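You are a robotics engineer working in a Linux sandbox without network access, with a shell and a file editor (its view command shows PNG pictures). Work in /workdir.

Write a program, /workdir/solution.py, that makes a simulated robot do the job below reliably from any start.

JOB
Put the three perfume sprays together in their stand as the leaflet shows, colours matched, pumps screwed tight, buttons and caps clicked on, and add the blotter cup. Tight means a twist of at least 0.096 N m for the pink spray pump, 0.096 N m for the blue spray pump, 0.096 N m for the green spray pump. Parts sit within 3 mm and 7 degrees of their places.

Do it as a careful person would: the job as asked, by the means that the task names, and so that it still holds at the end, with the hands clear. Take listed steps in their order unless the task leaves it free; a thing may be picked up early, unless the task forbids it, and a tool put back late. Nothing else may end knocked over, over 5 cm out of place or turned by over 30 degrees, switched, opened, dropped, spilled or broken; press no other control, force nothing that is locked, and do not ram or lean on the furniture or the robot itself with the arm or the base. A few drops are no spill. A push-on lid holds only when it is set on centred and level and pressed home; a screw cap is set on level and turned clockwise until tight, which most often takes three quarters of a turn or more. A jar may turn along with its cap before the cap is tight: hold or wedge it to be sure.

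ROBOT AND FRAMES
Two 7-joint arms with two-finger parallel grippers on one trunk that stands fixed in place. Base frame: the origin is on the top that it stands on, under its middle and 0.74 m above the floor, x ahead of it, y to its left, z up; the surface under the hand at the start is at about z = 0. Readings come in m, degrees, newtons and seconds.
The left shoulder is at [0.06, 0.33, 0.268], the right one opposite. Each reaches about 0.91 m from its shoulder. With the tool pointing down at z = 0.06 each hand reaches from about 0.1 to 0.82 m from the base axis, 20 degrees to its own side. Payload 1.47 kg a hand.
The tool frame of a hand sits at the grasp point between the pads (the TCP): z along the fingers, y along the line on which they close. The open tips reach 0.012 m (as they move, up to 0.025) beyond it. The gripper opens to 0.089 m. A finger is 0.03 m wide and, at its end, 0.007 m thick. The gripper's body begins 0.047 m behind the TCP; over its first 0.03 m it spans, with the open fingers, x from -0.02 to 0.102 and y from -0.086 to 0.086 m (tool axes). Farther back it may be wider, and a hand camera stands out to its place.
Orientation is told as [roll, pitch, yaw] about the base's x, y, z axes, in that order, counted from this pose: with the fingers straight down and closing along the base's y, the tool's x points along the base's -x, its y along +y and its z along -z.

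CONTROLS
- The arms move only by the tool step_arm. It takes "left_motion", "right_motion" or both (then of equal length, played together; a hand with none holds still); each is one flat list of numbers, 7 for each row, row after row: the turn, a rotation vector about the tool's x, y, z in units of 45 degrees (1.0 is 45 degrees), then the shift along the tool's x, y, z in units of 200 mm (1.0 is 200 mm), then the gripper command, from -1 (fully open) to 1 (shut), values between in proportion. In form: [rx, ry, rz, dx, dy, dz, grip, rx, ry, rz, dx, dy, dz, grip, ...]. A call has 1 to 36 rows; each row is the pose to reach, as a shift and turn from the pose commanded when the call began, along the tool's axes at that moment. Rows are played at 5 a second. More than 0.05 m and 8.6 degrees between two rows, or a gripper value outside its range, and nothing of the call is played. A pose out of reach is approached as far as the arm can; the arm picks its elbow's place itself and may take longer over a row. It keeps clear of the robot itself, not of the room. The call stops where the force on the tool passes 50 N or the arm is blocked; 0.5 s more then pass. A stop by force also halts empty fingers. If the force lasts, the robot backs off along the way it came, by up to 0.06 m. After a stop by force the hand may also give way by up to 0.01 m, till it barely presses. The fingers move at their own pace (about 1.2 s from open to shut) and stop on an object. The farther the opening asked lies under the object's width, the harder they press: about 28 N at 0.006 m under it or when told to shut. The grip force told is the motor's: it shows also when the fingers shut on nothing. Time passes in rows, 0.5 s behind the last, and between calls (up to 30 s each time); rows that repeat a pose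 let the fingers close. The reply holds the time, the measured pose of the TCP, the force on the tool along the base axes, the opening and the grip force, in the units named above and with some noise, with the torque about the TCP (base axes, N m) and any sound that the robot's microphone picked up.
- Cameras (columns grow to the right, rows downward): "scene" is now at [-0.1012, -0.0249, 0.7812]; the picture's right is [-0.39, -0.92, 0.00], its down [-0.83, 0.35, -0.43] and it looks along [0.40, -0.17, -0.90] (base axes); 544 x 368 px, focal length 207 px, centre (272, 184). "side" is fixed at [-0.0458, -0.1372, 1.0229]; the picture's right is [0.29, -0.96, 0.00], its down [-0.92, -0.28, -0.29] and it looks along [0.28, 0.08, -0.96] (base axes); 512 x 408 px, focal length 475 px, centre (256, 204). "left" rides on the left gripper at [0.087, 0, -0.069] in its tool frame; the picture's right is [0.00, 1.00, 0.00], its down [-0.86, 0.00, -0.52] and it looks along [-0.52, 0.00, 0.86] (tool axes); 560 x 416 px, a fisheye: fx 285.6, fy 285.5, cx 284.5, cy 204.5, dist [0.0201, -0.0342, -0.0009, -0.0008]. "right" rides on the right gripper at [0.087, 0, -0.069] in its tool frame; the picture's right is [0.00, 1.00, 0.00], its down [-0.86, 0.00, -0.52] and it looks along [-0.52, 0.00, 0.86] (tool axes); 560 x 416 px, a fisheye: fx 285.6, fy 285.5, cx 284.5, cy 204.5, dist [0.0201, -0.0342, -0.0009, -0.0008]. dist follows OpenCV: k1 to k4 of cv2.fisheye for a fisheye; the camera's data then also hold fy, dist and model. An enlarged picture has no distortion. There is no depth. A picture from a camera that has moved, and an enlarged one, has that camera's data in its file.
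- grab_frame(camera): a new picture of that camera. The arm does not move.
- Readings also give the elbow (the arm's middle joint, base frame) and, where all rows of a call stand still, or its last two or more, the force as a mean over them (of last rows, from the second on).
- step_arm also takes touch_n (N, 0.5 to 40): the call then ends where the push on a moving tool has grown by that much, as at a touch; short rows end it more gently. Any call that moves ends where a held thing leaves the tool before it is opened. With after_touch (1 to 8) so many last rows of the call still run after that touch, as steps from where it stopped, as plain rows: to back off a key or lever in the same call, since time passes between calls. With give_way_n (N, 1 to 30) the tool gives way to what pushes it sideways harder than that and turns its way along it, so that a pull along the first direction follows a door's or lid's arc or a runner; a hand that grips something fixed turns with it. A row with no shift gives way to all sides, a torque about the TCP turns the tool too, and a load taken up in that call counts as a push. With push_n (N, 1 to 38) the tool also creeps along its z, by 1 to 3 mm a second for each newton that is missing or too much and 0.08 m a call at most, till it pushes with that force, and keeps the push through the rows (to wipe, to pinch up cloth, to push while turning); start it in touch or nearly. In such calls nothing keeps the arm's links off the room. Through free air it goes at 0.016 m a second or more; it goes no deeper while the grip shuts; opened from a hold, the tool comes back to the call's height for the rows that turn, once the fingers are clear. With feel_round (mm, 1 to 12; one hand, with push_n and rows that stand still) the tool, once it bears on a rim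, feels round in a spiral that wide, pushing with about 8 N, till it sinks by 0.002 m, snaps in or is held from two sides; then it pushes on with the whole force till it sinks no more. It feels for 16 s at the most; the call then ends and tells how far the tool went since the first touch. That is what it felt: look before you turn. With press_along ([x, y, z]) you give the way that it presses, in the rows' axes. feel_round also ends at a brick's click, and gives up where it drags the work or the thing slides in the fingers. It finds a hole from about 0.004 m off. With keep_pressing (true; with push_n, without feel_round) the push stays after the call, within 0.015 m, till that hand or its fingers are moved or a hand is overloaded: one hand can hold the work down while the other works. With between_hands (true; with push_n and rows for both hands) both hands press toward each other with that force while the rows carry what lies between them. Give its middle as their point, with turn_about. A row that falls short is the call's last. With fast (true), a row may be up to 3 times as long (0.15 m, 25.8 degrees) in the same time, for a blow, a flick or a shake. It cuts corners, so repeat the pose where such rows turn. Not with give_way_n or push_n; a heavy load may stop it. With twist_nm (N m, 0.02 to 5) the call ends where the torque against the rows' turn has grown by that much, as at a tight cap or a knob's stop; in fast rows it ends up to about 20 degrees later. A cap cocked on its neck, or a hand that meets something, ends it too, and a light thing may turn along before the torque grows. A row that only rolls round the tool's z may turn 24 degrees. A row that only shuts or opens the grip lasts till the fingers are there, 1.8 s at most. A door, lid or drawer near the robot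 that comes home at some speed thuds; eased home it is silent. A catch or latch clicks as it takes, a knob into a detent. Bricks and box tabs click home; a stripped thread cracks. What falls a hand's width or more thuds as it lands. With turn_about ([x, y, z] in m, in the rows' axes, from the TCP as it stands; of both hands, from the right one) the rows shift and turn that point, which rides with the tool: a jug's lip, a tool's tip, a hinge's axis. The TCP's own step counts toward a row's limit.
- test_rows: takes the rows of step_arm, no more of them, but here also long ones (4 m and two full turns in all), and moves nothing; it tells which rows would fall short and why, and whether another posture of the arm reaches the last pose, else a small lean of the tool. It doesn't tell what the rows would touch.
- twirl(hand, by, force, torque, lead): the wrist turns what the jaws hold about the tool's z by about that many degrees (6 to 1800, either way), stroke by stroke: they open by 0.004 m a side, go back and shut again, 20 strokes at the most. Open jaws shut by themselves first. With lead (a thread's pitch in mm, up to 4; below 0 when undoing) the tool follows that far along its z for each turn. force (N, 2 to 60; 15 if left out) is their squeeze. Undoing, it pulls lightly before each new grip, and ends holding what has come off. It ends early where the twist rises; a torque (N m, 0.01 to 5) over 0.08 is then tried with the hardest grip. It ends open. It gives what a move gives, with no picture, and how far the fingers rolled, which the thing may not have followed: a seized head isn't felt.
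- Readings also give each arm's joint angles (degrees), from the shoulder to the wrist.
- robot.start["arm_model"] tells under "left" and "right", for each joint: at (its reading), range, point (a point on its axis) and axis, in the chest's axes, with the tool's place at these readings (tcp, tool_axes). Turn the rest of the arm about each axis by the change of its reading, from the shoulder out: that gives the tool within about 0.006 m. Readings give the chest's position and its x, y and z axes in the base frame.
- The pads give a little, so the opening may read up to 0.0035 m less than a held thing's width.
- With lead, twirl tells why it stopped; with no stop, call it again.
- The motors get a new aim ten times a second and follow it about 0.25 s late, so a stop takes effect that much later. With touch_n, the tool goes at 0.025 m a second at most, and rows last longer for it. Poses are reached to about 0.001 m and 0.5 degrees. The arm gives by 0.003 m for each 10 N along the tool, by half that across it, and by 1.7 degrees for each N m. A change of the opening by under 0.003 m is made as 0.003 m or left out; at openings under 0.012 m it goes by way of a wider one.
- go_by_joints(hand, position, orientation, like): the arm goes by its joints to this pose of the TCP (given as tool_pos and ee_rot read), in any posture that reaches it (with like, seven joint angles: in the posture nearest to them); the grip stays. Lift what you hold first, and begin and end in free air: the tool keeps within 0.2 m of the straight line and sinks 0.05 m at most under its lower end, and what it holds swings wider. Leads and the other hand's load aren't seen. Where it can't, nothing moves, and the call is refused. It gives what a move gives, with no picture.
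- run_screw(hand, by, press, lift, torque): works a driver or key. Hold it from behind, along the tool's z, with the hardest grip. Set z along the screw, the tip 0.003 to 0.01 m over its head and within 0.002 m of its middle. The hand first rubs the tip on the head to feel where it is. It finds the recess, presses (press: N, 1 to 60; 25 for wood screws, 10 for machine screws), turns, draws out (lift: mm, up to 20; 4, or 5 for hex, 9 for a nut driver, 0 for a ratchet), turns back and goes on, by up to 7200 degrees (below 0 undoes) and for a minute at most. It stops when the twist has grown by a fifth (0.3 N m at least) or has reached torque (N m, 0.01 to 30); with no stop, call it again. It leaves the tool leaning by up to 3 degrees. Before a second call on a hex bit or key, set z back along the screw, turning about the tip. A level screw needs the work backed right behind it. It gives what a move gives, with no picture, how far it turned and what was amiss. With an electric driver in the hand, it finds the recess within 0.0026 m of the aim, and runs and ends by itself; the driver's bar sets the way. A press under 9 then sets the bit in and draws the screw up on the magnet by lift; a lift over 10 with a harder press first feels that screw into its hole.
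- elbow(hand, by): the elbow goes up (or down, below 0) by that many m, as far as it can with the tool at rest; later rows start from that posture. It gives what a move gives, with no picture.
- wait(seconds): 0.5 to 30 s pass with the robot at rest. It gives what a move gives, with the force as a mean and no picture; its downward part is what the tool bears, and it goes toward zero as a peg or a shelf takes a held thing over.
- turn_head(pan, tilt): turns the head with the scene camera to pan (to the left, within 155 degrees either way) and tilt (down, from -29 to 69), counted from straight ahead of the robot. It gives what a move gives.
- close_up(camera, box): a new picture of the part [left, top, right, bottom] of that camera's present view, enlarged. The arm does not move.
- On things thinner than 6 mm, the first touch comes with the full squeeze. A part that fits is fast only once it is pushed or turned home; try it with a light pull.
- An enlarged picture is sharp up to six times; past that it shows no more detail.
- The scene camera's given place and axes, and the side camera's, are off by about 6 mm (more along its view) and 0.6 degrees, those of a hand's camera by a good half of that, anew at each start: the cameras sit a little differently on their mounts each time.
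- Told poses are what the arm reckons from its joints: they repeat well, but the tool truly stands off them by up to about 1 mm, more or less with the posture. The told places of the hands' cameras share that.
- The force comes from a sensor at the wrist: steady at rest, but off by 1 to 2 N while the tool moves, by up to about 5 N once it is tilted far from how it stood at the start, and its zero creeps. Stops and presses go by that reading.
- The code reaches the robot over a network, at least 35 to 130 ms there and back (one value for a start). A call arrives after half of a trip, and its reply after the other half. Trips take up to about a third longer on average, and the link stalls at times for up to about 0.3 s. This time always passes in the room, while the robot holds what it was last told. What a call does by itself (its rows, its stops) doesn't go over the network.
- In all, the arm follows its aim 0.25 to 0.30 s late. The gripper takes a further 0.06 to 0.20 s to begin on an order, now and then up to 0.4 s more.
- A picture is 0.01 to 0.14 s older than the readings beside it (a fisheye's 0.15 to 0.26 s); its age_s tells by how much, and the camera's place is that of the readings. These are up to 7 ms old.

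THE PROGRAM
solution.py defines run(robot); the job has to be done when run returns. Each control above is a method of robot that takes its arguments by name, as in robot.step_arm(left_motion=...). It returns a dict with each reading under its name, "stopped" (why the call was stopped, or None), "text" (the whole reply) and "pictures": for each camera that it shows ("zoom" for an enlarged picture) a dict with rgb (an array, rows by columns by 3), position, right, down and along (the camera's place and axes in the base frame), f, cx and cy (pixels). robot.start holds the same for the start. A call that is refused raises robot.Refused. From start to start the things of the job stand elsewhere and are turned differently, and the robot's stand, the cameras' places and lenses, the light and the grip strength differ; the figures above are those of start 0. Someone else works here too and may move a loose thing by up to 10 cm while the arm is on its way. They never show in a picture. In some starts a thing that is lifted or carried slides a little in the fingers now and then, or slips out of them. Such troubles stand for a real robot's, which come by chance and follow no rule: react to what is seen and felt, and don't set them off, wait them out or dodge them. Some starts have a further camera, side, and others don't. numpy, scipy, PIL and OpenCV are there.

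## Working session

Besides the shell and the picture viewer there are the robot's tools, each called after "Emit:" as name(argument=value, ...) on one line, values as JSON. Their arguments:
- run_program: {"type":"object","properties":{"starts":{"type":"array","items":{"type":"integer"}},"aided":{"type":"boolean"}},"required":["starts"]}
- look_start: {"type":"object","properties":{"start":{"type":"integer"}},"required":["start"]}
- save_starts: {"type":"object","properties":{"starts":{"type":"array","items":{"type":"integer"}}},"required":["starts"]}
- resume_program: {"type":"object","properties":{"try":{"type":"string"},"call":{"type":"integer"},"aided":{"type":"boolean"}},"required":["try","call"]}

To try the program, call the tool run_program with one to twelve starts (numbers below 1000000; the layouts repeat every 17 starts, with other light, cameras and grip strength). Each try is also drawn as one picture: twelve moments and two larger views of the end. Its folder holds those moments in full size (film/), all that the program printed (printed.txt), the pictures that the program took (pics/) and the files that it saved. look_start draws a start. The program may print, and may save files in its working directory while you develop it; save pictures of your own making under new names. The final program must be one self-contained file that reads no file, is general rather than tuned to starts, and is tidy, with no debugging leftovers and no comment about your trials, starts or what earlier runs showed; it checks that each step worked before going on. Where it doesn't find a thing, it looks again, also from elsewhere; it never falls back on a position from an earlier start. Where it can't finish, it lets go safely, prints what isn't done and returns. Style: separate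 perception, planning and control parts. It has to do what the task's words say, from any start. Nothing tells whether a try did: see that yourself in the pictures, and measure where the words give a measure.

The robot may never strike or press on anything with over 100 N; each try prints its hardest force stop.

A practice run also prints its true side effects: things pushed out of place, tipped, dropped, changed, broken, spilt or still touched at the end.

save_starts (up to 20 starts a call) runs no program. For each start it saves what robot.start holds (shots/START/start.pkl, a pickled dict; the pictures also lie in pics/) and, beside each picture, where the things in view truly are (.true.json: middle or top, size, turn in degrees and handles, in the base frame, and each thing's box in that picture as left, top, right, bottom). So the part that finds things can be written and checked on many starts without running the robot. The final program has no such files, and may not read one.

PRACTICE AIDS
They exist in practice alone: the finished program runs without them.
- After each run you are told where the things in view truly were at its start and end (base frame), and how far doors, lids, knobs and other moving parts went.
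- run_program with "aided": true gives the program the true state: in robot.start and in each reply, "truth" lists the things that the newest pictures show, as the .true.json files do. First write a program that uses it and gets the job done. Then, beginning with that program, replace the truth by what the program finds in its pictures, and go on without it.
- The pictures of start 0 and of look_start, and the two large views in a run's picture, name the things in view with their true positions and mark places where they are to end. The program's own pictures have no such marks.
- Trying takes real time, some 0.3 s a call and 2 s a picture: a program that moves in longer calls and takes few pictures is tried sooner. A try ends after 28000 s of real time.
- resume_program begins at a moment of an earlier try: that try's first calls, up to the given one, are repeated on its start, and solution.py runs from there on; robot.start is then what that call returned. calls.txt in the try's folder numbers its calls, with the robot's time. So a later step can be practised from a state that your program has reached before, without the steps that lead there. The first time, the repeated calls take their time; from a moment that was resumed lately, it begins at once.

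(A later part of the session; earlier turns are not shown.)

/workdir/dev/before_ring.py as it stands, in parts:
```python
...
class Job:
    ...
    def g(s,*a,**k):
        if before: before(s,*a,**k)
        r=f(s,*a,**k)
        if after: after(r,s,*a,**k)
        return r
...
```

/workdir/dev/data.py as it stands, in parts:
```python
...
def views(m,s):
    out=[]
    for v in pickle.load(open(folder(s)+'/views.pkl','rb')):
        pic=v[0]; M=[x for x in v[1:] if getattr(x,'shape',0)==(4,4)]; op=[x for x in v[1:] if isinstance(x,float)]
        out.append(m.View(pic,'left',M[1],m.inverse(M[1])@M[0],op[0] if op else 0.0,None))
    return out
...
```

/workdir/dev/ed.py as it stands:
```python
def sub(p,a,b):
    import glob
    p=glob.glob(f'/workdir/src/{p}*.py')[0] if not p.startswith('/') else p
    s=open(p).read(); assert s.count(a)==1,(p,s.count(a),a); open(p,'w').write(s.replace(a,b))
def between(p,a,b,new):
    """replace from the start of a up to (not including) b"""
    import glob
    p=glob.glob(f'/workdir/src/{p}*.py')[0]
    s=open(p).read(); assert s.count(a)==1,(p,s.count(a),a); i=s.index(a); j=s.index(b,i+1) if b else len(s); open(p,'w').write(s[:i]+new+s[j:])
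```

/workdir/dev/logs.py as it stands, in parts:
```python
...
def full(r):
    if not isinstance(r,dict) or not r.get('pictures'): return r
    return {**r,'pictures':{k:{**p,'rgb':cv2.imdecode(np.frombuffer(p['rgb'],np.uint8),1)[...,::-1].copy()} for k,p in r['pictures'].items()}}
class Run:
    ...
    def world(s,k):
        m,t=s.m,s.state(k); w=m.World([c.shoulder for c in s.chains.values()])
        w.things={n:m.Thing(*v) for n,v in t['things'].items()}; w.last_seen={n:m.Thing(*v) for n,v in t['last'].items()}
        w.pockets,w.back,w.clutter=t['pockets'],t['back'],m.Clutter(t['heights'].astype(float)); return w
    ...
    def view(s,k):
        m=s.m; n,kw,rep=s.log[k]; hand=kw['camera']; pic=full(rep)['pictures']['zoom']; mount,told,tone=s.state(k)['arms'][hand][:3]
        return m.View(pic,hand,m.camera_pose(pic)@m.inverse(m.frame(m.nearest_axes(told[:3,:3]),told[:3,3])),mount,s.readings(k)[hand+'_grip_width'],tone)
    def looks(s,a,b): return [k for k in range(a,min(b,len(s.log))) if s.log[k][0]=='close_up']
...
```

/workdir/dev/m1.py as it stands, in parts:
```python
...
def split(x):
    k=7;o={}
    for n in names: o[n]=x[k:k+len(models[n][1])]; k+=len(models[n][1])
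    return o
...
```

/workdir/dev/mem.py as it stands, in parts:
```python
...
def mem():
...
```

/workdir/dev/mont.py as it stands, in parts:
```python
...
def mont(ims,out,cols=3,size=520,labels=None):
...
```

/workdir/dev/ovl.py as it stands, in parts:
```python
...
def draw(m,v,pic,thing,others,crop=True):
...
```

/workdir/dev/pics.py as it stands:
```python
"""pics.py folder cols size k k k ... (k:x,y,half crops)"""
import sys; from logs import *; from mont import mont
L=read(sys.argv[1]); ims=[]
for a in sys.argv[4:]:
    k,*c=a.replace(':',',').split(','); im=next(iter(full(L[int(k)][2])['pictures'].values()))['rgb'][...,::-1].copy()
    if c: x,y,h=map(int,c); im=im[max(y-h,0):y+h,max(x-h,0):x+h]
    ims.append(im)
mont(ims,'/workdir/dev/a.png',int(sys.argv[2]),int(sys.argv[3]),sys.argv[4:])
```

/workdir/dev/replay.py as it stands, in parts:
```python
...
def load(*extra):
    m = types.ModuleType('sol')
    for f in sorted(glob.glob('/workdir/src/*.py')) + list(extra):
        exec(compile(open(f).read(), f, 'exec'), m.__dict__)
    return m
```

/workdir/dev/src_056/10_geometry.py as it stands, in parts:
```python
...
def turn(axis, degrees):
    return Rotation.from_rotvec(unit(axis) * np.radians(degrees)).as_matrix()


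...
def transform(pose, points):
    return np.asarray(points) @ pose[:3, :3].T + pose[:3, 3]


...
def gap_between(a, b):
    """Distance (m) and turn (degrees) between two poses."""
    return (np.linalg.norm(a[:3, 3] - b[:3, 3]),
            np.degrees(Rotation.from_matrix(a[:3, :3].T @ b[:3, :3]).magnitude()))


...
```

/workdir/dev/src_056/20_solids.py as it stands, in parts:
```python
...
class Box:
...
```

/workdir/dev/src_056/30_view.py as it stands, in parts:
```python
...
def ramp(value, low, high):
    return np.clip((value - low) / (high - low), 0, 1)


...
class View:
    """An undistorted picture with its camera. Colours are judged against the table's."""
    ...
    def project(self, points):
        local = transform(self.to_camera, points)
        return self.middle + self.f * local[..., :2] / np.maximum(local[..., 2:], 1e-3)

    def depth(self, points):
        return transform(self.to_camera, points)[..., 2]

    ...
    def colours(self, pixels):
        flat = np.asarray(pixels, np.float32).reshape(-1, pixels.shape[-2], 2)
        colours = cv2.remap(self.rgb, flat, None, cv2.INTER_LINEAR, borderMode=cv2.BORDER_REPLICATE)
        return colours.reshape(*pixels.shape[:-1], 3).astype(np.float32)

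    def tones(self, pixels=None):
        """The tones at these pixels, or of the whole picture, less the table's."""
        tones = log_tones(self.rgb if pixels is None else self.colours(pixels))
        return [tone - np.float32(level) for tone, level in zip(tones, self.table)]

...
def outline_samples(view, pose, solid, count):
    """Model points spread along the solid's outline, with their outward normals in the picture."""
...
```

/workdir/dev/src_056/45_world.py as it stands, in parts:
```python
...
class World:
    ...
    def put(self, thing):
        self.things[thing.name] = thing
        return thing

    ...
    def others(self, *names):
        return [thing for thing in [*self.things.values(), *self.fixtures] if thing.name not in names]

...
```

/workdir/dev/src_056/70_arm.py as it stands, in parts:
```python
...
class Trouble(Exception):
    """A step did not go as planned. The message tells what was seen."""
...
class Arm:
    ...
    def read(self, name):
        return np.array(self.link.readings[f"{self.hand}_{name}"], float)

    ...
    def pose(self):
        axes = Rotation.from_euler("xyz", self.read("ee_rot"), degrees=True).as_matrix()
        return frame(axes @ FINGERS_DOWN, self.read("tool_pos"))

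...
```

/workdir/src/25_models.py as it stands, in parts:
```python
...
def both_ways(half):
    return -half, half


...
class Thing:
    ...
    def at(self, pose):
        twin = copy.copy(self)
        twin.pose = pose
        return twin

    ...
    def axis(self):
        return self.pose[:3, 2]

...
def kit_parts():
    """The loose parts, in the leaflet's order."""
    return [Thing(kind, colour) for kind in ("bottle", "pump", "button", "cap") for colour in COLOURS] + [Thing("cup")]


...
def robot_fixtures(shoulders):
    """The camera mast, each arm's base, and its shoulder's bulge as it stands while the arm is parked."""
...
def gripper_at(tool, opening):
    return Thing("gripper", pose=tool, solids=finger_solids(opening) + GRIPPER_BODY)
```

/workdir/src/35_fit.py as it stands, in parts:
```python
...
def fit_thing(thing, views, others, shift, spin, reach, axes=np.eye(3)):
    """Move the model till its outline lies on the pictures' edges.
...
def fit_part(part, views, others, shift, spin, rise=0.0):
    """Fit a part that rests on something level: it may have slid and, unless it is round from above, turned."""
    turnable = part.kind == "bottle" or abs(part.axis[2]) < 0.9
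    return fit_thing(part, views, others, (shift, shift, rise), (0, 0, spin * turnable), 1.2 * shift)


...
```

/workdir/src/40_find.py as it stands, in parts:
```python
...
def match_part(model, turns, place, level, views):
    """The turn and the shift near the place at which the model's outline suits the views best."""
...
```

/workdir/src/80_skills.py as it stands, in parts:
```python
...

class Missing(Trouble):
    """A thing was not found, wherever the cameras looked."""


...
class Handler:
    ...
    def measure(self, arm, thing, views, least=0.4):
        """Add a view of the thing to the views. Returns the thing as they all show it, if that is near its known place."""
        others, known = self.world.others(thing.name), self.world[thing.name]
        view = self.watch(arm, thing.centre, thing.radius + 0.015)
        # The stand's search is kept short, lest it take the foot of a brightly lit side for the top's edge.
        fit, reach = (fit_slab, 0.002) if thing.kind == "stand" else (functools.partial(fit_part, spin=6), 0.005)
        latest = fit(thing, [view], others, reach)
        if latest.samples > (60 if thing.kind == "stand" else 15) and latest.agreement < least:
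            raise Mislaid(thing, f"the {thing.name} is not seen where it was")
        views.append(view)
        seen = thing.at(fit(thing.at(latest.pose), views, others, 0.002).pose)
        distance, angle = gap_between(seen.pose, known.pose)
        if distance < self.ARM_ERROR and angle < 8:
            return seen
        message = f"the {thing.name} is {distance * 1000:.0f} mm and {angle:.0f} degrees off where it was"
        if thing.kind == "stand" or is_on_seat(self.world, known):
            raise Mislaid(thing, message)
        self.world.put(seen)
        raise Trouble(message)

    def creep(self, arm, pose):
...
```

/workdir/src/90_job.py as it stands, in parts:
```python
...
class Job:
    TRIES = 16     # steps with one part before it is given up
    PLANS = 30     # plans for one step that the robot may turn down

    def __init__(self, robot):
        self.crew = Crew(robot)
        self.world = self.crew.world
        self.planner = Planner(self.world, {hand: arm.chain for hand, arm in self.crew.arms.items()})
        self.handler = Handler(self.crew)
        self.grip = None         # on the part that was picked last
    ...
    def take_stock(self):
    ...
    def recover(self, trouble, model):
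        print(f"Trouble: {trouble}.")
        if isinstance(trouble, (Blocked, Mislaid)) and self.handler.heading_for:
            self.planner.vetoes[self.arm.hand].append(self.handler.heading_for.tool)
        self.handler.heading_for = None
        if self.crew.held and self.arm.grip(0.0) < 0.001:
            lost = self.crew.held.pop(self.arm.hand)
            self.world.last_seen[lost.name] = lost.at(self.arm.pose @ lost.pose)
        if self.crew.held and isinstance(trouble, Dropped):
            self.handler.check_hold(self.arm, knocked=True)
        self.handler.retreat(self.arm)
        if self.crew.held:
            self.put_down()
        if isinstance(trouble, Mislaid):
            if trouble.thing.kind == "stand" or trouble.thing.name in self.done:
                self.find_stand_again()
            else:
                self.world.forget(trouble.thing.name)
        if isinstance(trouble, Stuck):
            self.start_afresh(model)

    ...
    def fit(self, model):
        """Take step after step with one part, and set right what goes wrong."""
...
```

```bash
cd /workdir && export PYTHONPATH=dev:$PYTHONPATH OMP_NUM_THREADS=1; awk '/REFOUND blue cap/{f=1} f' runs/056_start308/dev.txt | head -64 | cut -c1-175; python3 dev/pics.py 056_start308 4 400 878 880 882 941 943 948 950
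```

```text
[872] REFOUND blue cap [0.207 0.004 0.012] [-0.33  0.94  0.  ] ([0.206, 0.004, 0.012], 89)
[872] PLAN blue cap right 5.8 fam0/60 w24 u-0 v1 to[ 0.325 -0.014  0.077] | c1.9 tilt30 cam110 o38 e1 l1 | c2.5 tilt60 cam-15 o38 e1 l1 t None
[878]   meas blue cap a0.97/70 [-0.7,0.9,-0.0]
[880]   meas blue cap a0.92/70 [-0.8,0.9,-0.0]
[882] Trouble: the blue cap is 25 mm and 1 degrees off where it was.
[883] PLAN blue cap right 0.3 fam0/-90 w24 u0 v10 to[0.307 0.237 0.012] | c0.3 tilt0 cam-69 o38 e1 l1 | c0.0 tilt0 cam60 o38 e1 l1 t 1620.4
[890] Trouble: the blue cap is not seen where it was.
[933] REFOUND blue cap [0.207 0.004 0.012] [-0.33  0.94  0.  ] ([0.206, 0.004, 0.012], 89)
[933] PLAN blue cap right 5.5 fam0/60 w24 u-0 v1 to[ 0.325 -0.014  0.077] | c1.8 tilt30 cam109 o38 e1 l1 | c2.4 tilt60 cam-15 o38 e1 l1 t None
[939]   meas blue cap a0.97/70 [-0.5,0.8,-0.0]
[941]   meas blue cap a0.94/70 [-0.7,0.9,-0.0]
[943] Trouble: the blue cap is 24 mm and 2 degrees off where it was.
[944] PLAN blue cap right 6.3 fam0/60 w24 u-0 v1 to[ 0.325 -0.014  0.077] | c2.6 tilt30 cam112 o38 e1 l1 | c2.4 tilt60 cam-15 o38 e1 l1 t 1761.7
[950] Trouble: the blue cap is 24 mm and 3 degrees off where it was.
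[951] PLAN blue cap right 5.5 fam0/60 w24 u-0 v1 to[ 0.325 -0.014  0.077] | c1.8 tilt30 cam109 o38 e1 l1 | c2.4 tilt60 cam-15 o38 e1 l1 t 1798.2
[957]   meas blue cap a0.97/70 [-0.8,0.8,-0.0]
[959]   meas blue cap a0.91/70 [-0.8,0.8,-0.0]
[961] Trouble: the blue cap is 25 mm and 1 degrees off where it was.
[962] PLAN blue cap right 6.3 fam0/60 w24 u-0 v1 to[ 0.325 -0.014  0.077] | c2.6 tilt30 cam111 o38 e1 l1 | c2.4 tilt60 cam-15 o38 e1 l1 t 1840.6
[968] Trouble: the blue cap is 25 mm and 1 degrees off where it was.
[969] PLAN blue cap right 5.5 fam0/60 w24 u-0 v1 to[ 0.325 -0.014  0.077] | c1.8 tilt30 cam109 o38 e1 l1 | c2.4 tilt60 cam-15 o38 e1 l1 t 1876.6
[975]   meas blue cap a0.97/70 [-0.6,1.2,-0.0]
[977]   meas blue cap a0.93/70 [-0.6,1.1,-0.0]
[979] Trouble: the blue cap is 25 mm and 3 degrees off where it was.
[980] PLAN blue cap right 6.3 fam0/60 w24 u-0 v1 to[ 0.325 -0.014  0.077] | c2.6 tilt30 cam112 o38 e1 l1 | c2.4 tilt60 cam-15 o38 e1 l1 t 1918.7
[986] Trouble: the blue cap is 25 mm and 3 degrees off where it was.
[987] PLAN blue cap right 5.5 fam0/60 w24 u-0 v1 to[ 0.325 -0.014  0.077] | c1.8 tilt30 cam109 o38 e1 l1 | c2.4 tilt60 cam-15 o38 e1 l1 t 1955.0
[993]   meas blue cap a0.97/70 [-0.6,0.9,-0.0]
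[995]   meas blue cap a0.94/70 [-0.7,1.0,-0.0]
[997] Trouble: the blue cap is 25 mm and 1 degrees off where it was.
[998] PLAN blue cap right 6.3 fam0/60 w24 u-0 v1 to[ 0.325 -0.014  0.077] | c2.6 tilt30 cam110 o38 e1 l1 | c2.4 tilt60 cam-15 o38 e1 l1 t 1995.7
[1004] Trouble: the blue cap is 25 mm and 1 degrees off where it was.
[1005] PLAN blue cap right 5.5 fam0/60 w24 u-0 v1 to[ 0.325 -0.014  0.077] | c1.8 tilt30 cam109 o38 e1 l1 | c2.4 tilt60 cam-15 o38 e1 l1 t 2031.8
[1011]   meas blue cap a0.97/70 [-0.4,0.8,-0.0]
[1013]   meas blue cap a0.93/70 [-0.6,0.9,-0.0]
[1015] Trouble: the blue cap is 25 mm and 2 degrees off where it was.
[1016] PLAN blue cap right 6.3 fam0/60 w24 u-0 v1 to[ 0.325 -0.014  0.077] | c2.6 tilt30 cam111 o38 e1 l1 | c2.4 tilt60 cam-15 o38 e1 l1 t 2071.5
[1022] Trouble: the blue cap is not seen where it was.
[1067] REFOUND blue cap [0.207 0.004 0.012] [-0.33  0.94  0.  ] ([0.206, 0.004, 0.012], 89)
[1067] PLAN blue cap left 1.0 fam0/-90 w24 u0 v5 to[0.307 0.237 0.012] | c0.2 tilt0 cam-71 o38 e1 l1 | c0.5 tilt15 cam60 o38 e1 l1 t None
[1079]   meas blue cap a0.99/70 [0.9,-0.2,-0.0]
[1081]   meas blue cap a0.96/70 [0.9,-0.2,-0.0]
[1083]   meas blue cap a0.88/70 [0.8,-0.1,-0.0]
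[1085]   hold w24.1  truth-belief [-0.6,0.3,0.4] tilt 89 vs 90
[1087]   hold w24.1  truth-belief [0.5,-0.5,-0.1] tilt 89 vs 90
[1092]   hold w24.1  truth-belief [0.4,-0.1,0.2] tilt 89 vs 90
[1094]   feel True short by [0.5,0.3,1.1] F [-0.2 -0.8  3.7]
[1096] PLAN blue cap right 4.1 fam0/-30 w24 u-6 v3 to[ 0.325 -0.014  0.077] | c1.3 tilt60 cam60 o38 e1 l1 | c1.3 tilt30 cam45 o38 e1 l1 t 2251.0
[1108]   meas blue cap a1.00/70 [1.1,0.6,-0.0]
[1110]   meas blue cap a0.96/70 [1.2,0.8,-0.0]
[1112]   meas blue cap a0.83/70 [1.1,0.8,-0.0]
[1114]   hold w24.1  truth-belief [-1.2,-0.7,0.2] tilt 89 vs 90
[1116]   hold w24.1  truth-belief [-1.2,-1.2,-0.6] tilt 89 vs 90
[1120]   meas blue pump a0.97/61 [1.3,0.5,-0.6]
[1122]   meas blue pump a1.00/42 [1.3,0.5,-0.6]
[1123]   hold w24.1  truth-belief [-0.6,-1.1,0.2] tilt 1 vs 0
[1123]   AIM error [0.7,-0.6]
[1125]   feel True short by [0.1,0.1,2.9] F [-1.4 -0.6 -0.4]
[1133]   push 42.0 27.1 over floor 0.6 snap
[1136]   insp blue cap 0.93 0.93 0.93 [-0.0,0.0,0.2] err [0.4,0.4,-0.6]
[1136] PLAN green cap right 0.5 fam0/0 w24 u0 v9 to[ 0.325 -0.076  0.077] | c0.0 tilt0 cam75 o38 e1 l1 | c0.2 tilt0 cam45 o38 e1 l1 t None
[1142]   meas green cap a0.99/70 [0.8,0.6,-0.5]
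[1144]   meas green cap a0.94/70 [0.9,0.6,-0.5]
[1146]   meas green cap a0.87/70 [0.8,0.6,-0.5]Traceback (most recent call last):
  File "/workdir/dev/pics.py", line 5, in <module>
    k,*c=a.replace(':',',').split(','); im=next(iter(full(L[int(k)][2])['pictures'].values()))['rgb'][...,::-1].copy()
                                           ~~~~^^^^^^^^^^^^^^^^^^^^^^^^^^^^^^^^^^^^^^^^^^^^^^^
StopIteration
```

```bash
cd /workdir && export PYTHONPATH=dev:$PYTHONPATH OMP_NUM_THREADS=1; cat > dev/t76.py <<'E'
from logs import *; from ovl import draw; from mont import mont
R=Run('056_start308'); m=R.m; W=R.world(951); p=W['blue cap']; o=W.others('blue cap'); ims=[]; lab=[]
ks=R.looks(952,962); print(ks); views=[]
for k in ks:
    v=R.view(k); f=m.fit_part(p,[v],o,0.005,6); views.append(v); g=m.fit_part(p.at(f.pose),views,o,0.002,6)
    print(k,v.eye.round(3),f.agreement,f.samples,(f.pose[:3,3]-p.pose[:3,3]).round(4),g.agreement,(g.pose[:3,3]-p.pose[:3,3]).round(4))
    for q in (p,p.at(f.pose)): ims.append(draw(m,v,full(R.log[k][2])['pictures']['zoom']['rgb'],q,o,False)); lab.append(str(k))
    p=p.at(g.pose)
mont(ims[-4:],'dev/a.png',4,450,lab[-4:])
E
python3 dev/t76.py
```

```text
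[957, 959, 961]
957 [0.159 0.147 0.099] 0.9706731571695678 70 [ 0.     -0.0005 -0.    ] 0.970693395357405 [ 0.     -0.0005 -0.    ]
959 [0.166 0.128 0.065] 0.9099835361666848 70 [-0.0001  0.0001 -0.    ] 0.9324428304982579 [-0.0001  0.     -0.    ]
961 [0.169 0.118 0.048] 0.8029839624677358 34 [-0.0076  0.0224 -0.    ] 0.4882254100433104 [-0.0082  0.0236 -0.    ]
```

View /workdir/dev/a.png

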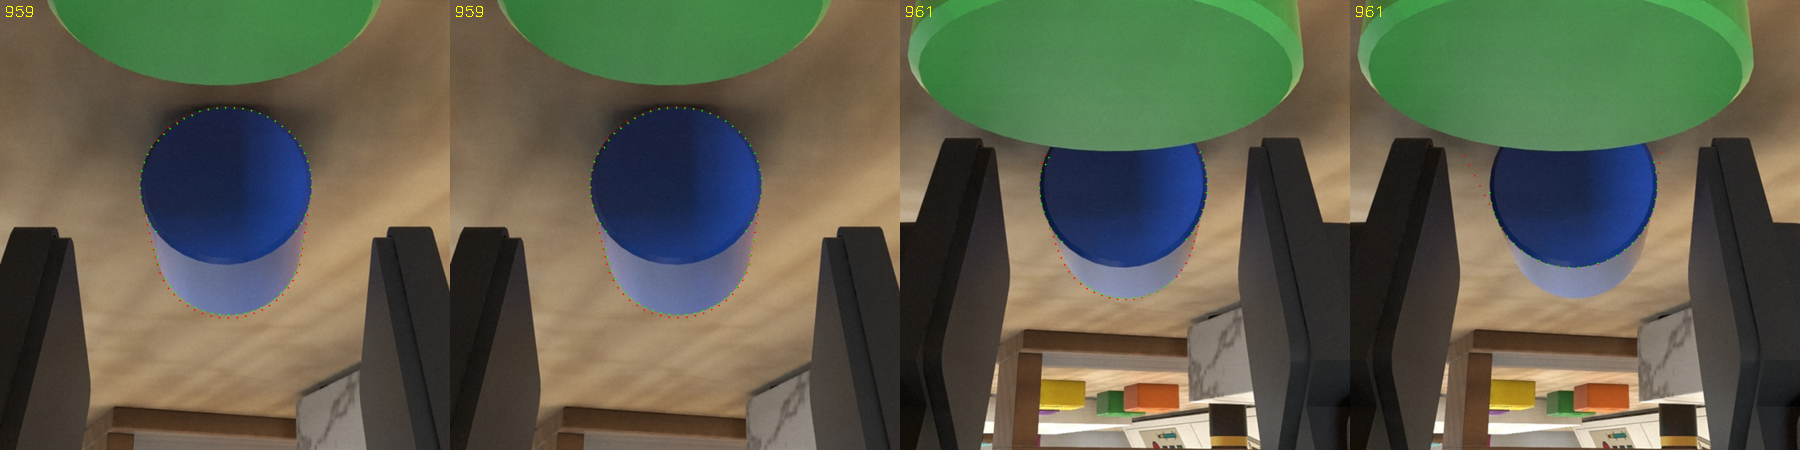

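```bash
cd /workdir && export PYTHONPATH=dev:$PYTHONPATH OMP_NUM_THREADS=1; python3 - <<'E'
from ed import *
sub('80','''        latest = fit(thing, [view], others, reach)
''','''        latest = fit(thing, [view], others, reach)
        if views and gap_between(latest.pose, thing.pose)[0] > 0.002:
            unmoved = fit(thing, [view], others, 0.001)
            latest = unmoved if unmoved.agreement > latest.agreement - 0.2 else latest
''')
sub('80','''        self.world.put(seen)
        raise Trouble(message)
''','''        self.world.put(seen)
        raise Shifted(message)
''')
sub('80','''class Missing(Trouble):''','''class Shifted(Trouble):
    """A part was seen a little off its place, and is now known to be there."""


class Missing(Trouble):''')
sub('90','isinstance(trouble, (Blocked, Mislaid))','isinstance(trouble, (Blocked, Mislaid, Shifted))')
sub('90','TRIES = 16 ','TRIES = 30 ')
E
sed -i 's/f=m.fit_part(p,\[v\],o,0.005,6)/f=m.fit_part(p,[v],o,0.001,6)/' dev/t76.py; python3 dev/t76.py; cat /tmp/p1.txt /tmp/p2.txt | grep -v "^\([0-39]\|1[01]\) "; ps aux | grep plan_all | cut -c1-80
```

```text
[957, 959, 961]
957 [0.159 0.147 0.099] 0.9707444103129538 70 [ 0.     -0.0005 -0.    ] 0.9706812732928631 [ 0.     -0.0005 -0.    ]
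959 [0.166 0.128 0.065] 0.909060637437515 70 [-0.0001  0.0001 -0.    ] 0.9324401117931727 [-0.0001  0.     -0.    ]
961 [0.169 0.118 0.048] 0.7100066712360691 47 [-0.0001  0.0002 -0.    ] 0.8838985063785477 [-0.  0. -0.]
4 056_start310 226 s pibo:r0.5 blbo:r0.2 grbo:r0.1 pipu:l0.3,r4.6 blpu:l0.7,r4.6 grpu:[alt4],l5.1s2,r4.6 pibu:r1.5 blbu:[alt1],r5.3 grbu:r1.4 pica:r1.0 blca:r0.5 grca:r0.7 cu:l1.0
agent     7900  0.0  0.0   4320  2688 ?        S    20:09   0:00 grep plan_all
```

```bash
cd /workdir && export PYTHONPATH=dev:$PYTHONPATH OMP_NUM_THREADS=1; mkdir -p dev/sight; df -h . | tail -1; cat > dev/dump_sight.py <<'E'
"""dump_sight.py run: offline survey; every spot with its views -> dev/sight/RUN.pkl (read with sight.py)"""
import sys,os,cv2
src=open('/workdir/dev/mem.py').read().split("J=m.Job(R)")[0]; exec(src)
S=[]; sp=m.sight_parts
def pack(v): return dict(rgb=cv2.imencode('.jpg',v.rgb,[cv2.IMWRITE_JPEG_QUALITY,97,cv2.IMWRITE_JPEG_SAMPLING_FACTOR,cv2.IMWRITE_JPEG_SAMPLING_FACTOR_444])[1],**{k:x for k,x in vars(v).items() if k not in('rgb','blockers')})
def sight(models,place,views,others,propped):
    r=sp(models,place,views,others,propped)
    S.append(dict(paint=models[0].solids[0].paint,place=place,views=[pack(v) for v in views],slabs=[(t.kind,t.pose) for t in others if t.kind in('stand','holder')],got=[(a,p.kind,p.colour,p.pose) for a,p,_ in r])); return r
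class Stop(Exception): pass
def stop(*a): raise Stop
m.sight_parts=sight; m.choose_parts=stop
J=m.Job(R)
try: J.take_stock()
except Stop: pass
pickle.dump((S,R.T,[a.chain.shoulder for a in J.crew.arms.values()]),open(f'/workdir/dev/sight/{sys.argv[1]}.pkl','wb'))
E
sleep 570; cat /tmp/p1.txt /tmp/p2.txt | grep -v "^\([0-49]\|1[01]\) "
```

```text
/dev/vda        252G  7.7G   74G  10% /
5 056_start311 75 s pibo:r0.3 blbo:r0.1 grbo:r3.0 pipu:r6.7 blpu:l1.2,r5.4 grpu:l4.4 pibu:l2.5 blbu:l2.4 grbu:r2.4 pica:r0.8 blca:r0.5 grca:l0.8 cu:l0.2
6 056_start312 201 s pibo:l0.8 blbo:l0.1 grbo:l1.7 pipu:[alt4],l2.8,r4.5 blpu:l5.5 grpu:l0.8,r4.5 pibu:r2.4 blbu:r1.5 grbu:r1.5 pica:r1.1 blca:r0.5 grca:r0.6 cu:l0.7
7 056_start313 163 s pibo:l0.1 blbo:l0.3 grbo:l0.1 pipu:[alt2],l4.8s2,r4.3 blpu:l0.7,r4.3 grpu:r0.5,r4.0 pibu:r1.4 blbu:r1.4 grbu:r1.7 pica:l0.8 blca:r0.8 grca:r1.1 cu:l0.3
12 055_start216 629 s pibo:r0.4 blbo:r0.1 grbo:r0.8 pipu:[alt4],l4.7s2,r3.8 blpu:r0.7,r3.5 grpu:[alt4],r6.1s2,l4.3 pibu:l2.4 blbu:l1.4 grbu:l1.4 pica:r0.8 blca:r0.5 grca:r1.1 cu:r0.7
```

```bash
cd /workdir && sleep 420; cat /tmp/p1.txt /tmp/p2.txt | grep -v "^\([0-79]\|1[012]\) "; pgrep -f plan_all
```

```text
8 056_start314 154 s pibo:l0.6 blbo:l0.8 grbo:l1.0 pipu:l0.2,l4.0 blpu:l1.7,l4.4 grpu:[alt4],r5.8 pibu:[alt4],l3.3 blbu:[alt4],r3.7 grbu:l2.7 pica:l1.4 blca:l2.0 grca:r2.0 cu:r0.6
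13 053_start115 207 s pibo:l0.1 blbo:l0.4 grbo:l0.2 pipu:[alt4],l3.3,r4.0 blpu:l0.5,r4.0 grpu:r0.7,r4.0 pibu:r1.4 blbu:r2.6 grbu:r1.6 pica:r0.5 blca:r0.5 grca:r1.2 cu:l0.3
14 048_start31 43 s pibo:r0.4 blbo:r0.1 grbo:r0.1 pipu:r6.0 blpu:r6.0 grpu:l4.5 pibu:l1.6 blbu:l1.4 grbu:l1.4 pica:r0.8 blca:r1.1 grca:r0.5 cu:r0.2
15 049_start32 184 s pibo:r1.3 blbo:r0.3 grbo:r0.1 pipu:l6.9 blpu:l0.7,r4.6 grpu:[alt4],r5.9 pibu:r1.5 blbu:r1.4 grbu:r1.4 pica:r0.5 blca:r0.5 grca:r0.5 cu:l0.4
7582
```

```bash
cd /workdir && export PYTHONPATH=dev:$PYTHONPATH OMP_NUM_THREADS=1; ls runs | grep "^05[13-6]" | timeout 570 xargs -P2 -n1 python3 dev/dump_sight.py 2>&1 | tail -5; ls dev/sight; tail -1 /tmp/p2.txt
```

```text
    binary_file = GzipFile(filename, gz_mode, compresslevel)
    fileobj = self.myfileobj = builtins.open(filename, mode or 'rb')
                               ~~~~~~~~~~~~~^^^^^^^^^^^^^^^^^^^^^^^^
FileNotFoundError: [Errno 2] No such file or directory: '/workdir/runs/054_start216/states.pkl.gz'
051_start101.pkl
051_start102.pkl
051_start103.pkl
051_start104.pkl
053_start105.pkl
053_start109.pkl
053_start115.pkl
053_start119.pkl
055_start215.pkl
055_start216.pkl
056_start306.pkl
056_start307.pkl
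056_start308.pkl
056_start309.pkl
056_start310.pkl
056_start311.pkl
056_start312.pkl
056_start313.pkl
056_start314.pkl
15 049_start32 184 s pibo:r1.3 blbo:r0.3 grbo:r0.1 pipu:l6.9 blpu:l0.7,r4.6 grpu:[alt4],r5.9 pibu:r1.5 blbu:r1.4 grbu:r1.4 pica:r0.5 blca:r0.5 grca:r0.5 cu:l0.4
```

```bash
cd /workdir && export PYTHONPATH=dev:$PYTHONPATH OMP_NUM_THREADS=1; ls runs | grep "^04[7-9]" | timeout 400 xargs -P2 -n1 python3 dev/dump_sight.py 2>&1 | tail -5; tail -1 /tmp/p2.txt
cat > dev/sight.py <<'E'
import pickle,glob,cv2,numpy as np
from replay import load
m=load()
def runs(pat='*'):
    for f in sorted(glob.glob(f'/workdir/dev/sight/{pat}.pkl')):
        S,T,sh=pickle.load(open(f,'rb'))
        for s in S:
            vs=[]
            for d in s['views']:
                v=m.View.__new__(m.View); vars(v).update(d); v.rgb=cv2.imdecode(d['rgb'],1); v.blockers=[m.gripper_at(v.tool,v.opening)]; vs.append(v)
            s['views']=vs; s['others']=[m.Thing(k,None,p) for k,p in s['slabs']]+m.robot_fixtures(sh); s['got']=[(a,m.Thing(k,c,p)) for a,k,c,p in s['got']]
        yield f.split('/')[-1][:-4],S,T
def is_true(p,T): return p.name in T and np.linalg.norm(p.centre-T[p.name])<.008
def at_part(p,T): return any(np.linalg.norm((p.centre-c)[:2])<.022 for n,c in T.items() if n.split()[-1] in m.SEATS)
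E
cat > dev/t77.py <<'E'
from sight import *; from mont import mont
F=[]
for run,S,T in runs():
    G=[(a,p,s) for s in S for a,p in s['got']]
    tr=sorted((max([a for a,p,s in G if p.name==q.name and is_true(p,T)],default=0),q.name) for q in m.kit_parts())
    fa=[max(((a,p,s) for a,p in s['got'] if not at_part(p,T)),key=lambda x:x[0],default=None) for s in S]; fa=sorted((x for x in fa if x),key=lambda x:-x[0])
    print(run,len(S),' '.join(f'{n}:{a:.2f}' for a,n in tr[:3]),'| false',' '.join(f'{p.name}{"_" if abs(p.axis[2])<.9 else ""}:{a:.2f}' for a,p,s in fa[:3]))
    for a,p,s in fa[:3]:
        v=s['views'][0]; x,y=v.project(p.centre).astype(int); h=int(.035*v.f/np.linalg.norm(v.eye-p.centre)); F.append((a,f'{run[9:]} {p.name} {a:.2f}',v.rgb[max(y-h,0):y+h,max(x-h,0):x+h,::-1].copy()))
F.sort(key=lambda f:-f[0]); F=F[:12]+F[12:84:2]; mont([f[2] for f in F],'dev/a.png',12,150,[f[1] for f in F])
E
python3 dev/t77.py
```

```text
16 051_start101 428 s pibo:r0.4 blbo:r0.4 grbo:r0.1 pipu:[alt4],r7.4s2,r5.2 blpu:l0.8,r4.7 grpu:l0.3,l5.0 pibu:l2.8 blbu:r1.7 grbu:l1.9 pica:l1.0 blca:r1.4 grca:r0.5 cu:l0.3
047_start19 24 green bottle:0.75 green cap:0.80 green pump:0.80 | false blue cap_:0.51 green cap_:0.46 pink cap_:0.37
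047_start20 25 green cap:0.68 green button:0.75 green bottle:0.77 | false blue cap_:0.52 green cap_:0.51 pink button:0.45
047_start23 28 cup:0.80 green bottle:0.80 green cap:0.84 | false blue cap_:0.66 green cap_:0.57 pink button:0.39
047_start35 25 blue bottle:0.69 green bottle:0.72 pink pump:0.77 | false green cap_:0.57 blue cap_:0.53 pink button_:0.46
048_start26 23 green bottle:0.67 blue pump:0.74 cup:0.76 | false blue cap_:0.58 green cap_:0.51 pink cap_:0.51
048_start27 25 green button:0.82 green bottle:0.87 green pump:0.90 | false green cap_:0.65 blue cap_:0.50 pink button:0.44
048_start30 21 green bottle:0.60 cup:0.76 blue bottle:0.79 | false blue cap_:0.61 green cap_:0.54 cup:0.41
048_start31 27 green cap:0.68 green bottle:0.70 cup:0.70 | false blue cap_:0.58 green cap_:0.49 pink cap_:0.43
049_start24 23 green bottle:0.74 green button:0.75 cup:0.80 | false green cap_:0.53 pink cap_:0.52 blue cap_:0.51
049_start32 26 cup:0.81 green bottle:0.84 blue bottle:0.88 | false blue cap_:0.47 pink cap_:0.44 green cap_:0.40
049_start33 29 green cap:0.72 blue cap:0.72 green bottle:0.73 | false blue cap_:0.53 green cap_:0.53 pink cap_:0.38
049_start41 22 green bottle:0.55 green button:0.67 pink pump:0.69 | false green cap_:0.60 blue cap_:0.53 pink cap_:0.47
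051_start101 25 green cap:0.73 green bottle:0.74 blue cap:0.78 | false green cap_:0.52 blue cap_:0.51 pink button_:0.42
051_start102 24 blue cap:0.65 green button:0.65 green pump:0.73 | false blue cap_:0.64 green cap_:0.58 pink cap_:0.44
051_start103 23 green bottle:0.59 pink pump:0.61 blue pump:0.62 | false green cap_:0.63 blue cap_:0.52 pink button_:0.44
051_start104 23 green bottle:0.76 green cap:0.80 blue button:0.81 | false green cap_:0.57 pink cap_:0.55 blue cap_:0.53
053_start105 25 green cap:0.74 cup:0.81 green bottle:0.82 | false blue cap_:0.62 green cap_:0.60 pink cap_:0.51
053_start109 22 pink pump:0.65 cup:0.70 green cap:0.72 | false blue cap_:0.61 green cap_:0.59 pink cap_:0.48
053_start115 21 cup:0.75 green bottle:0.75 blue button:0.90 | false green cap_:0.55 blue cap_:0.54 pink cap_:0.47
053_start119 23 blue cap:0.62 blue pump:0.67 green button:0.67 | false green cap_:0.57 blue cap_:0.56 pink cap_:0.55
055_start215 21 green pump:0.67 pink bottle:0.68 blue pump:0.74 | false blue cap_:0.58 green cap_:0.56 pink cap_:0.50
055_start216 23 cup:0.82 blue button:0.86 green cap:0.87 | false blue cap_:0.58 green cap_:0.53 pink bottle:0.35
056_start306 22 cup:0.78 green button:0.80 blue button:0.87 | false green cap_:0.61 pink cap_:0.59 blue cap_:0.57
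056_start307 20 pink bottle:0.66 pink pump:0.69 cup:0.74 | false green cap_:0.62 blue cap_:0.54 pink cap_:0.39
056_start308 19 cup:0.74 blue bottle:0.88 green pump:0.90 | false green cap_:0.58 pink cap_:0.55 blue cap_:0.51
056_start309 27 green cap:0.72 cup:0.76 pink button:0.82 | false green cap_:0.82 blue cap_:0.64 pink cap_:0.49
056_start310 21 green pump:0.57 green cap:0.65 green button:0.65 | false blue cap_:0.70 green cap_:0.62 pink cap_:0.46
056_start311 26 cup:0.87 green bottle:0.90 pink button:0.91 | false blue cap_:0.65 pink cap_:0.54 green cap_:0.53
056_start312 21 cup:0.53 green pump:0.60 green cap:0.72 | false blue cap_:0.65 green cap_:0.57 pink cap_:0.48
056_start313 21 pink pump:0.63 green button:0.71 blue button:0.71 | false green cap_:0.60 blue cap_:0.57 pink cap_:0.45
056_start314 36 green cap:0.72 green bottle:0.83 blue button:0.89 | false green cap_:0.66 blue cap_:0.54 pink cap_:0.48
```

View /workdir/dev/a.png

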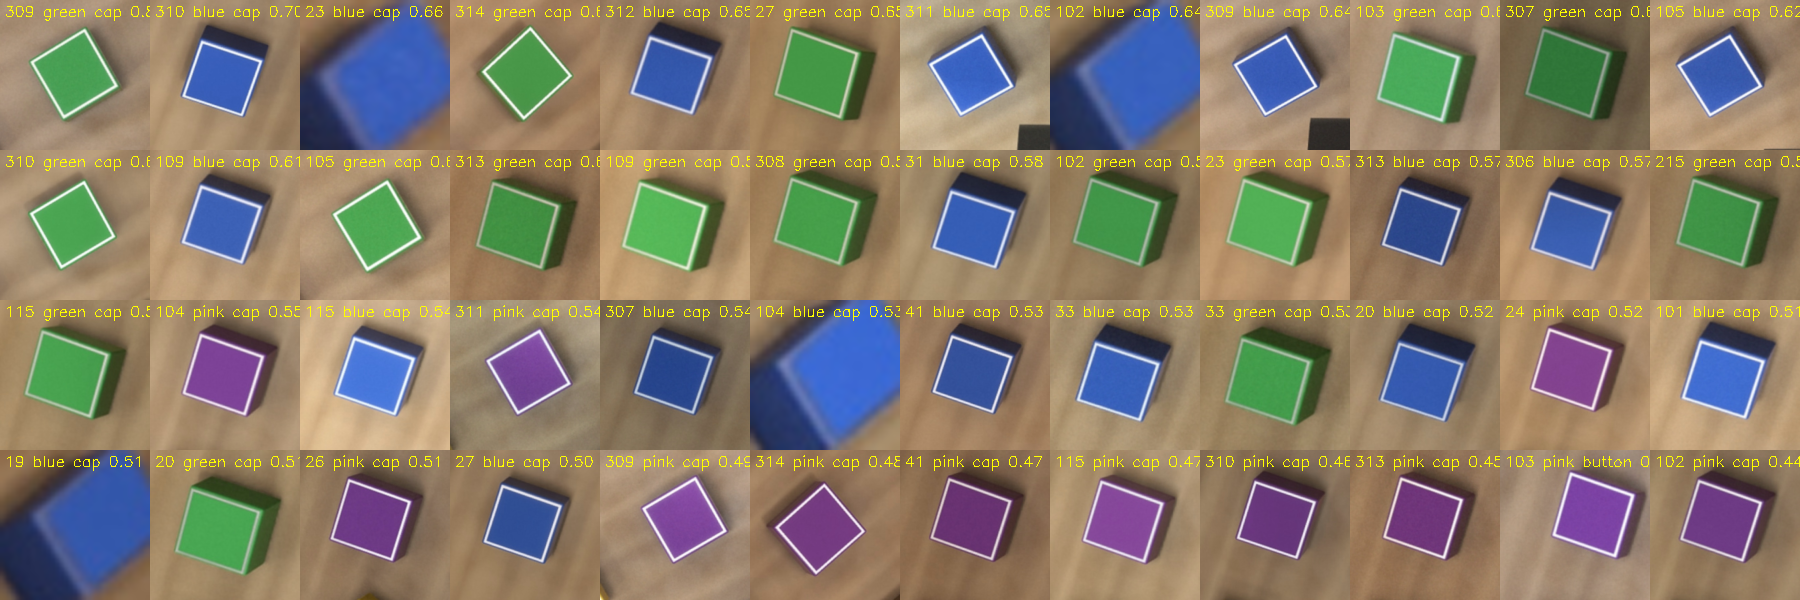

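```bash
cd /workdir && export PYTHONPATH=dev:$PYTHONPATH OMP_NUM_THREADS=1
cat > dev/t78.py <<'E'
import sys
from sight import *
for run,S,T in runs(sys.argv[1]):
    out=[];tr=[]
    for s in S:
        if s['paint']=='gold' or not s['got']: continue
        a,p=max(s['got'],key=lambda x:x[0])
        if a<.35: continue
        r=[]
        for h in map(float,sys.argv[2:]):
            pan=m.Thing('pan',solids=[m.Box(m.both_ways(h),m.both_ways(h),(.016-1e-5,.016),s['paint'])]); pan.vertices=np.vstack([pan.vertices,np.zeros(3)])
            _,pose=m.match_part(pan,[m.turn(m.Z,y) for y in range(0,90,15)],s['place'],0,s['views'][:3])
            r.append(m.fit_thing(pan.at(pose),s['views'],s['others'],(.005,.005,0),(0,0,12),.003).agreement)
        (tr if at_part(p,T) else out).append((max(r)-a,f"{p.name}:{a:.2f}/"+','.join(f'{x:.2f}' for x in r)))
    print(run,*[x[1] for x in sorted(out)],'| true',*[x[1] for x in sorted(tr)[-2:]],flush=True)
E
python3 dev/t78.py '056_start30[6-9]' .0122 .0127 .0132
```

```text
056_start306 pink cap:0.59/0.24,0.36,0.39 blue cap:0.57/0.73,0.83,0.83 green cap:0.61/0.75,0.94,0.93 | true pink pump:0.91/0.39,0.34,0.26 pink bottle:0.91/0.41,0.51,0.53
056_start307 pink cap:0.39/0.26,0.20,0.15 green cap:0.62/0.71,0.75,0.79 blue cap:0.54/0.74,0.83,0.91 | true blue cap:0.86/0.43,0.32,0.25 pink pump:0.69/0.30,0.33,0.34
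056_start308 pink cap:0.55/0.22,0.27,0.21 green cap:0.58/0.65,0.71,0.71 blue cap:0.51/0.63,0.74,0.79 | true blue cap:0.93/0.45,0.39,0.33 blue bottle:0.88/0.49,0.42,0.43
056_start309 pink button:0.44/0.26,0.14,0.28 pink cap:0.49/0.26,0.29,0.44 pink button:0.43/0.24,0.33,0.38 green cap:0.82/0.72,0.85,0.83 blue cap:0.64/0.83,0.96,0.94 | true green bottle:0.84/0.38,0.37,0.29 green cap:0.72/0.36,0.28,0.25
```

```bash
cd /workdir && export PYTHONPATH=dev:$PYTHONPATH OMP_NUM_THREADS=1; cat > dev/t78.py <<'E'
import sys
from sight import *
for run,S,T in runs(sys.argv[1]):
    out=[];tr=[]
    for s in S:
        if s['paint']=='gold' or not s['got']: continue
        a,p=max(s['got'],key=lambda x:x[0])
        if a<.38: continue
        r=[]
        for h,z in ((.0129,.016-1e-5),(.0147,.016-1e-5),(.0147,0)):
            pan=m.Thing('pan',solids=[m.Box(m.both_ways(h),m.both_ways(h),(z,.016),s['paint'])]); pan.vertices=np.vstack([pan.vertices,np.zeros(3)])
            _,pose=m.match_part(pan,[m.turn(m.Z,y) for y in range(0,90,15)],s['place'],0,s['views'][:3])
            r.append(m.fit_thing(pan.at(pose),s['views'],s['others'],(.005,.005,0),(0,0,12),.005).agreement)
        (tr if at_part(p,T) else out).append((max(r)-a,f"{p.name}:{a:.2f}/"+','.join(f'{x:.2f}' for x in r)))
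    print(run[9:],*[x[1] for x in sorted(out)],'| true',*[x[1] for x in sorted(tr)[-1:]],flush=True)
E
python3 dev/t78.py '056_start30[6-9]' > /tmp/a.txt & python3 dev/t78.py '056_start31*'; wait; cat /tmp/a.txt
```

```text
310 blue cap:0.70/0.76,0.62,0.47 pink cap:0.46/0.35,0.34,0.54 green cap:0.62/0.85,0.64,0.66 | true green pump:0.57/0.28,0.21,0.18
311 pink button:0.42/0.34,0.18,0.26 pink cap:0.54/0.40,0.64,0.77 blue cap:0.65/0.98,0.59,0.49 green cap:0.53/0.98,0.69,0.56 | true pink bottle:0.95/0.38,0.26,0.53
312 pink cap:0.48/0.33,0.55,0.24 green cap:0.57/0.70,0.59,0.55 blue cap:0.65/0.79,0.62,0.57 | true blue bottle:0.74/0.41,0.37,0.25
313 pink cap:0.45/0.28,0.31,0.68 green cap:0.60/0.93,0.64,0.64 blue cap:0.57/0.91,0.65,0.67 | true green bottle:0.75/0.40,0.28,0.29
314 pink bottle:0.43/0.37,0.37,0.34 pink bottle:0.44/0.36,0.39,0.39 pink cap:0.48/0.69,0.37,0.47 green cap:0.66/0.94,0.71,0.77 blue cap:0.54/0.96,0.60,0.79 | true green cap:0.72/0.26,0.23,0.20
306 blue cap:0.57/0.86,0.70,0.58 pink cap:0.59/0.25,0.70,0.90 green cap:0.61/0.95,0.73,0.74 | true pink bottle:0.91/0.53,0.42,0.26
307 pink cap:0.39/0.22,0.20,0.50 green cap:0.62/0.76,0.63,0.63 blue cap:0.54/0.84,0.62,0.58 | true pink pump:0.69/0.34,0.21,0.21
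308 pink cap:0.55/0.34,0.30,0.17 green cap:0.58/0.73,0.62,0.66 blue cap:0.51/0.71,0.62,0.60 | true blue bottle:0.88/0.43,0.42,0.39
309 pink cap:0.49/0.30,0.42,0.46 pink button:0.44/0.28,0.42,0.25 green cap:0.82/0.88,0.72,0.58 blue cap:0.64/0.96,0.55,0.48 pink button:0.43/0.91,0.26,0.28 | true green cap:0.72/0.27,0.20,0.18
```

```bash
cd /workdir && export PYTHONPATH=dev:$PYTHONPATH OMP_NUM_THREADS=1; cat > dev/t79.py <<'E'
import sys
from sight import *
def rim(part,view,mode):
    points,normals=m.outline_samples(view,part.pose,part.solids[0],40)
    pixels=view.project(m.transform(part.pose,points)); step=max(.0004*view.f/view.depth(part.centre),.8)
    px=pixels[:,None]+np.arange(-9,10)[:,None]*step*normals[:,None]
    c=view.colours(px)
    v=[np.log(c.min(-1)+4),view.tones(px)[2]][mode]
    ridge=(v[:,4:-4]-np.maximum(v[:,:-8],v[:,8:])).max(1)
    return np.mean(m.ramp(ridge,.1,.25))
for run,S,T in runs(sys.argv[1]):
    out=[];tr=[]
    for s in S:
        if not s['got']: continue
        a,p=max(s['got'],key=lambda x:x[0])
        if a<.42: continue
        r=[np.mean([rim(p,v,k) for v in s['views']]) for k in (0,1)]
        (tr if at_part(p,T) else out).append((r[0],f"{p.name}:{a:.2f}/"+','.join(f'{x:.2f}' for x in r)))
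    print(run[9:],*[x[1] for x in sorted(out)],'| true',*[x[1] for x in sorted(tr)[-2:]],flush=True)
E
python3 dev/t79.py '05*' | sed 's/0\././g'
```

```text
101 green cap:.52/.60,.53 blue cap:.51/.70,.68 | true cup:.83/.29,.31 blue bottle:.85/.45,.09
102 pink cap:.44/.50,.47 green cap:.58/.67,.62 blue cap:.64/.76,.63 | true blue pump:.95/.39,.06 blue bottle:.87/.49,.22
103 pink button:.44/.15,.15 blue cap:.52/.55,.55 green cap:.63/.65,.60 | true blue pump:.62/.26,.04 blue bottle:.73/.32,.23
104 pink cap:.55/.63,.63 blue cap:.53/.63,.54 green cap:.57/.65,.63 | true blue pump:.94/.31,.06 blue bottle:.83/.62,.41
105 pink cap:.51/.52,.51 pink cap:.43/.64,.64 green cap:.60/.65,.64 blue cap:.62/.75,.74 | true blue bottle:.97/.37,.11 blue pump:.89/.39,.06
109 pink cap:.48/.47,.47 blue cap:.61/.54,.53 green cap:.59/.75,.69 | true cup:.70/.30,.29 blue bottle:.83/.50,.20
115 pink cap:.47/.53,.53 green cap:.55/.63,.62 blue cap:.54/.70,.69 | true blue pump:.99/.35,.04 blue bottle:.90/.35,.22
119 pink cap:.55/.43,.43 blue cap:.56/.63,.63 green cap:.57/.63,.63 | true blue pump:.67/.34,.04 blue bottle:.71/.40,.23
215 pink cap:.50/.50,.50 blue cap:.58/.59,.58 green cap:.56/.70,.69 | true blue bottle:.83/.33,.12 blue pump:.74/.33,.05
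216 green cap:.53/.57,.54 blue cap:.58/.81,.80 | true blue bottle:.96/.33,.13 cup:.82/.37,.36
306 pink cap:.59/.47,.47 green cap:.61/.70,.68 blue cap:.57/.79,.79 | true blue cap:.90/.40,.00 blue bottle:.92/.51,.26
307 green cap:.62/.70,.67 blue cap:.54/.73,.72 | true blue pump:.80/.31,.07 blue bottle:.94/.45,.24
308 pink cap:.55/.38,.38 green cap:.58/.69,.68 blue cap:.51/.71,.70 | true blue pump:.92/.40,.07 blue bottle:.88/.75,.40
309 pink button:.43/.27,.27 pink button:.44/.36,.35 pink cap:.49/.41,.41 blue cap:.64/.86,.84 green cap:.82/.88,.87 | true blue pump:.86/.33,.06 cup:.76/.39,.35
310 pink cap:.46/.43,.42 green cap:.62/.53,.51 blue cap:.70/.75,.73 | true blue bottle:.81/.32,.14 blue pump:.71/.32,.02
311 green cap:.53/.66,.65 pink cap:.54/.68,.67 blue cap:.65/.78,.78 | true cup:.87/.32,.37 blue bottle:.93/.44,.26
312 pink cap:.48/.38,.38 green cap:.57/.72,.71 blue cap:.65/.76,.75 | true cup:.53/.28,.30 blue bottle:.74/.44,.29
313 pink cap:.45/.46,.46 blue cap:.57/.63,.62 green cap:.60/.78,.72 | true cup:.72/.33,.37 blue bottle:.79/.45,.13
314 pink bottle:.44/.33,.33 pink bottle:.43/.45,.26 pink cap:.48/.59,.58 green cap:.66/.76,.76 blue cap:.54/.78,.77 | true blue pump:.93/.40,.08 blue bottle:.92/.42,.21
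```

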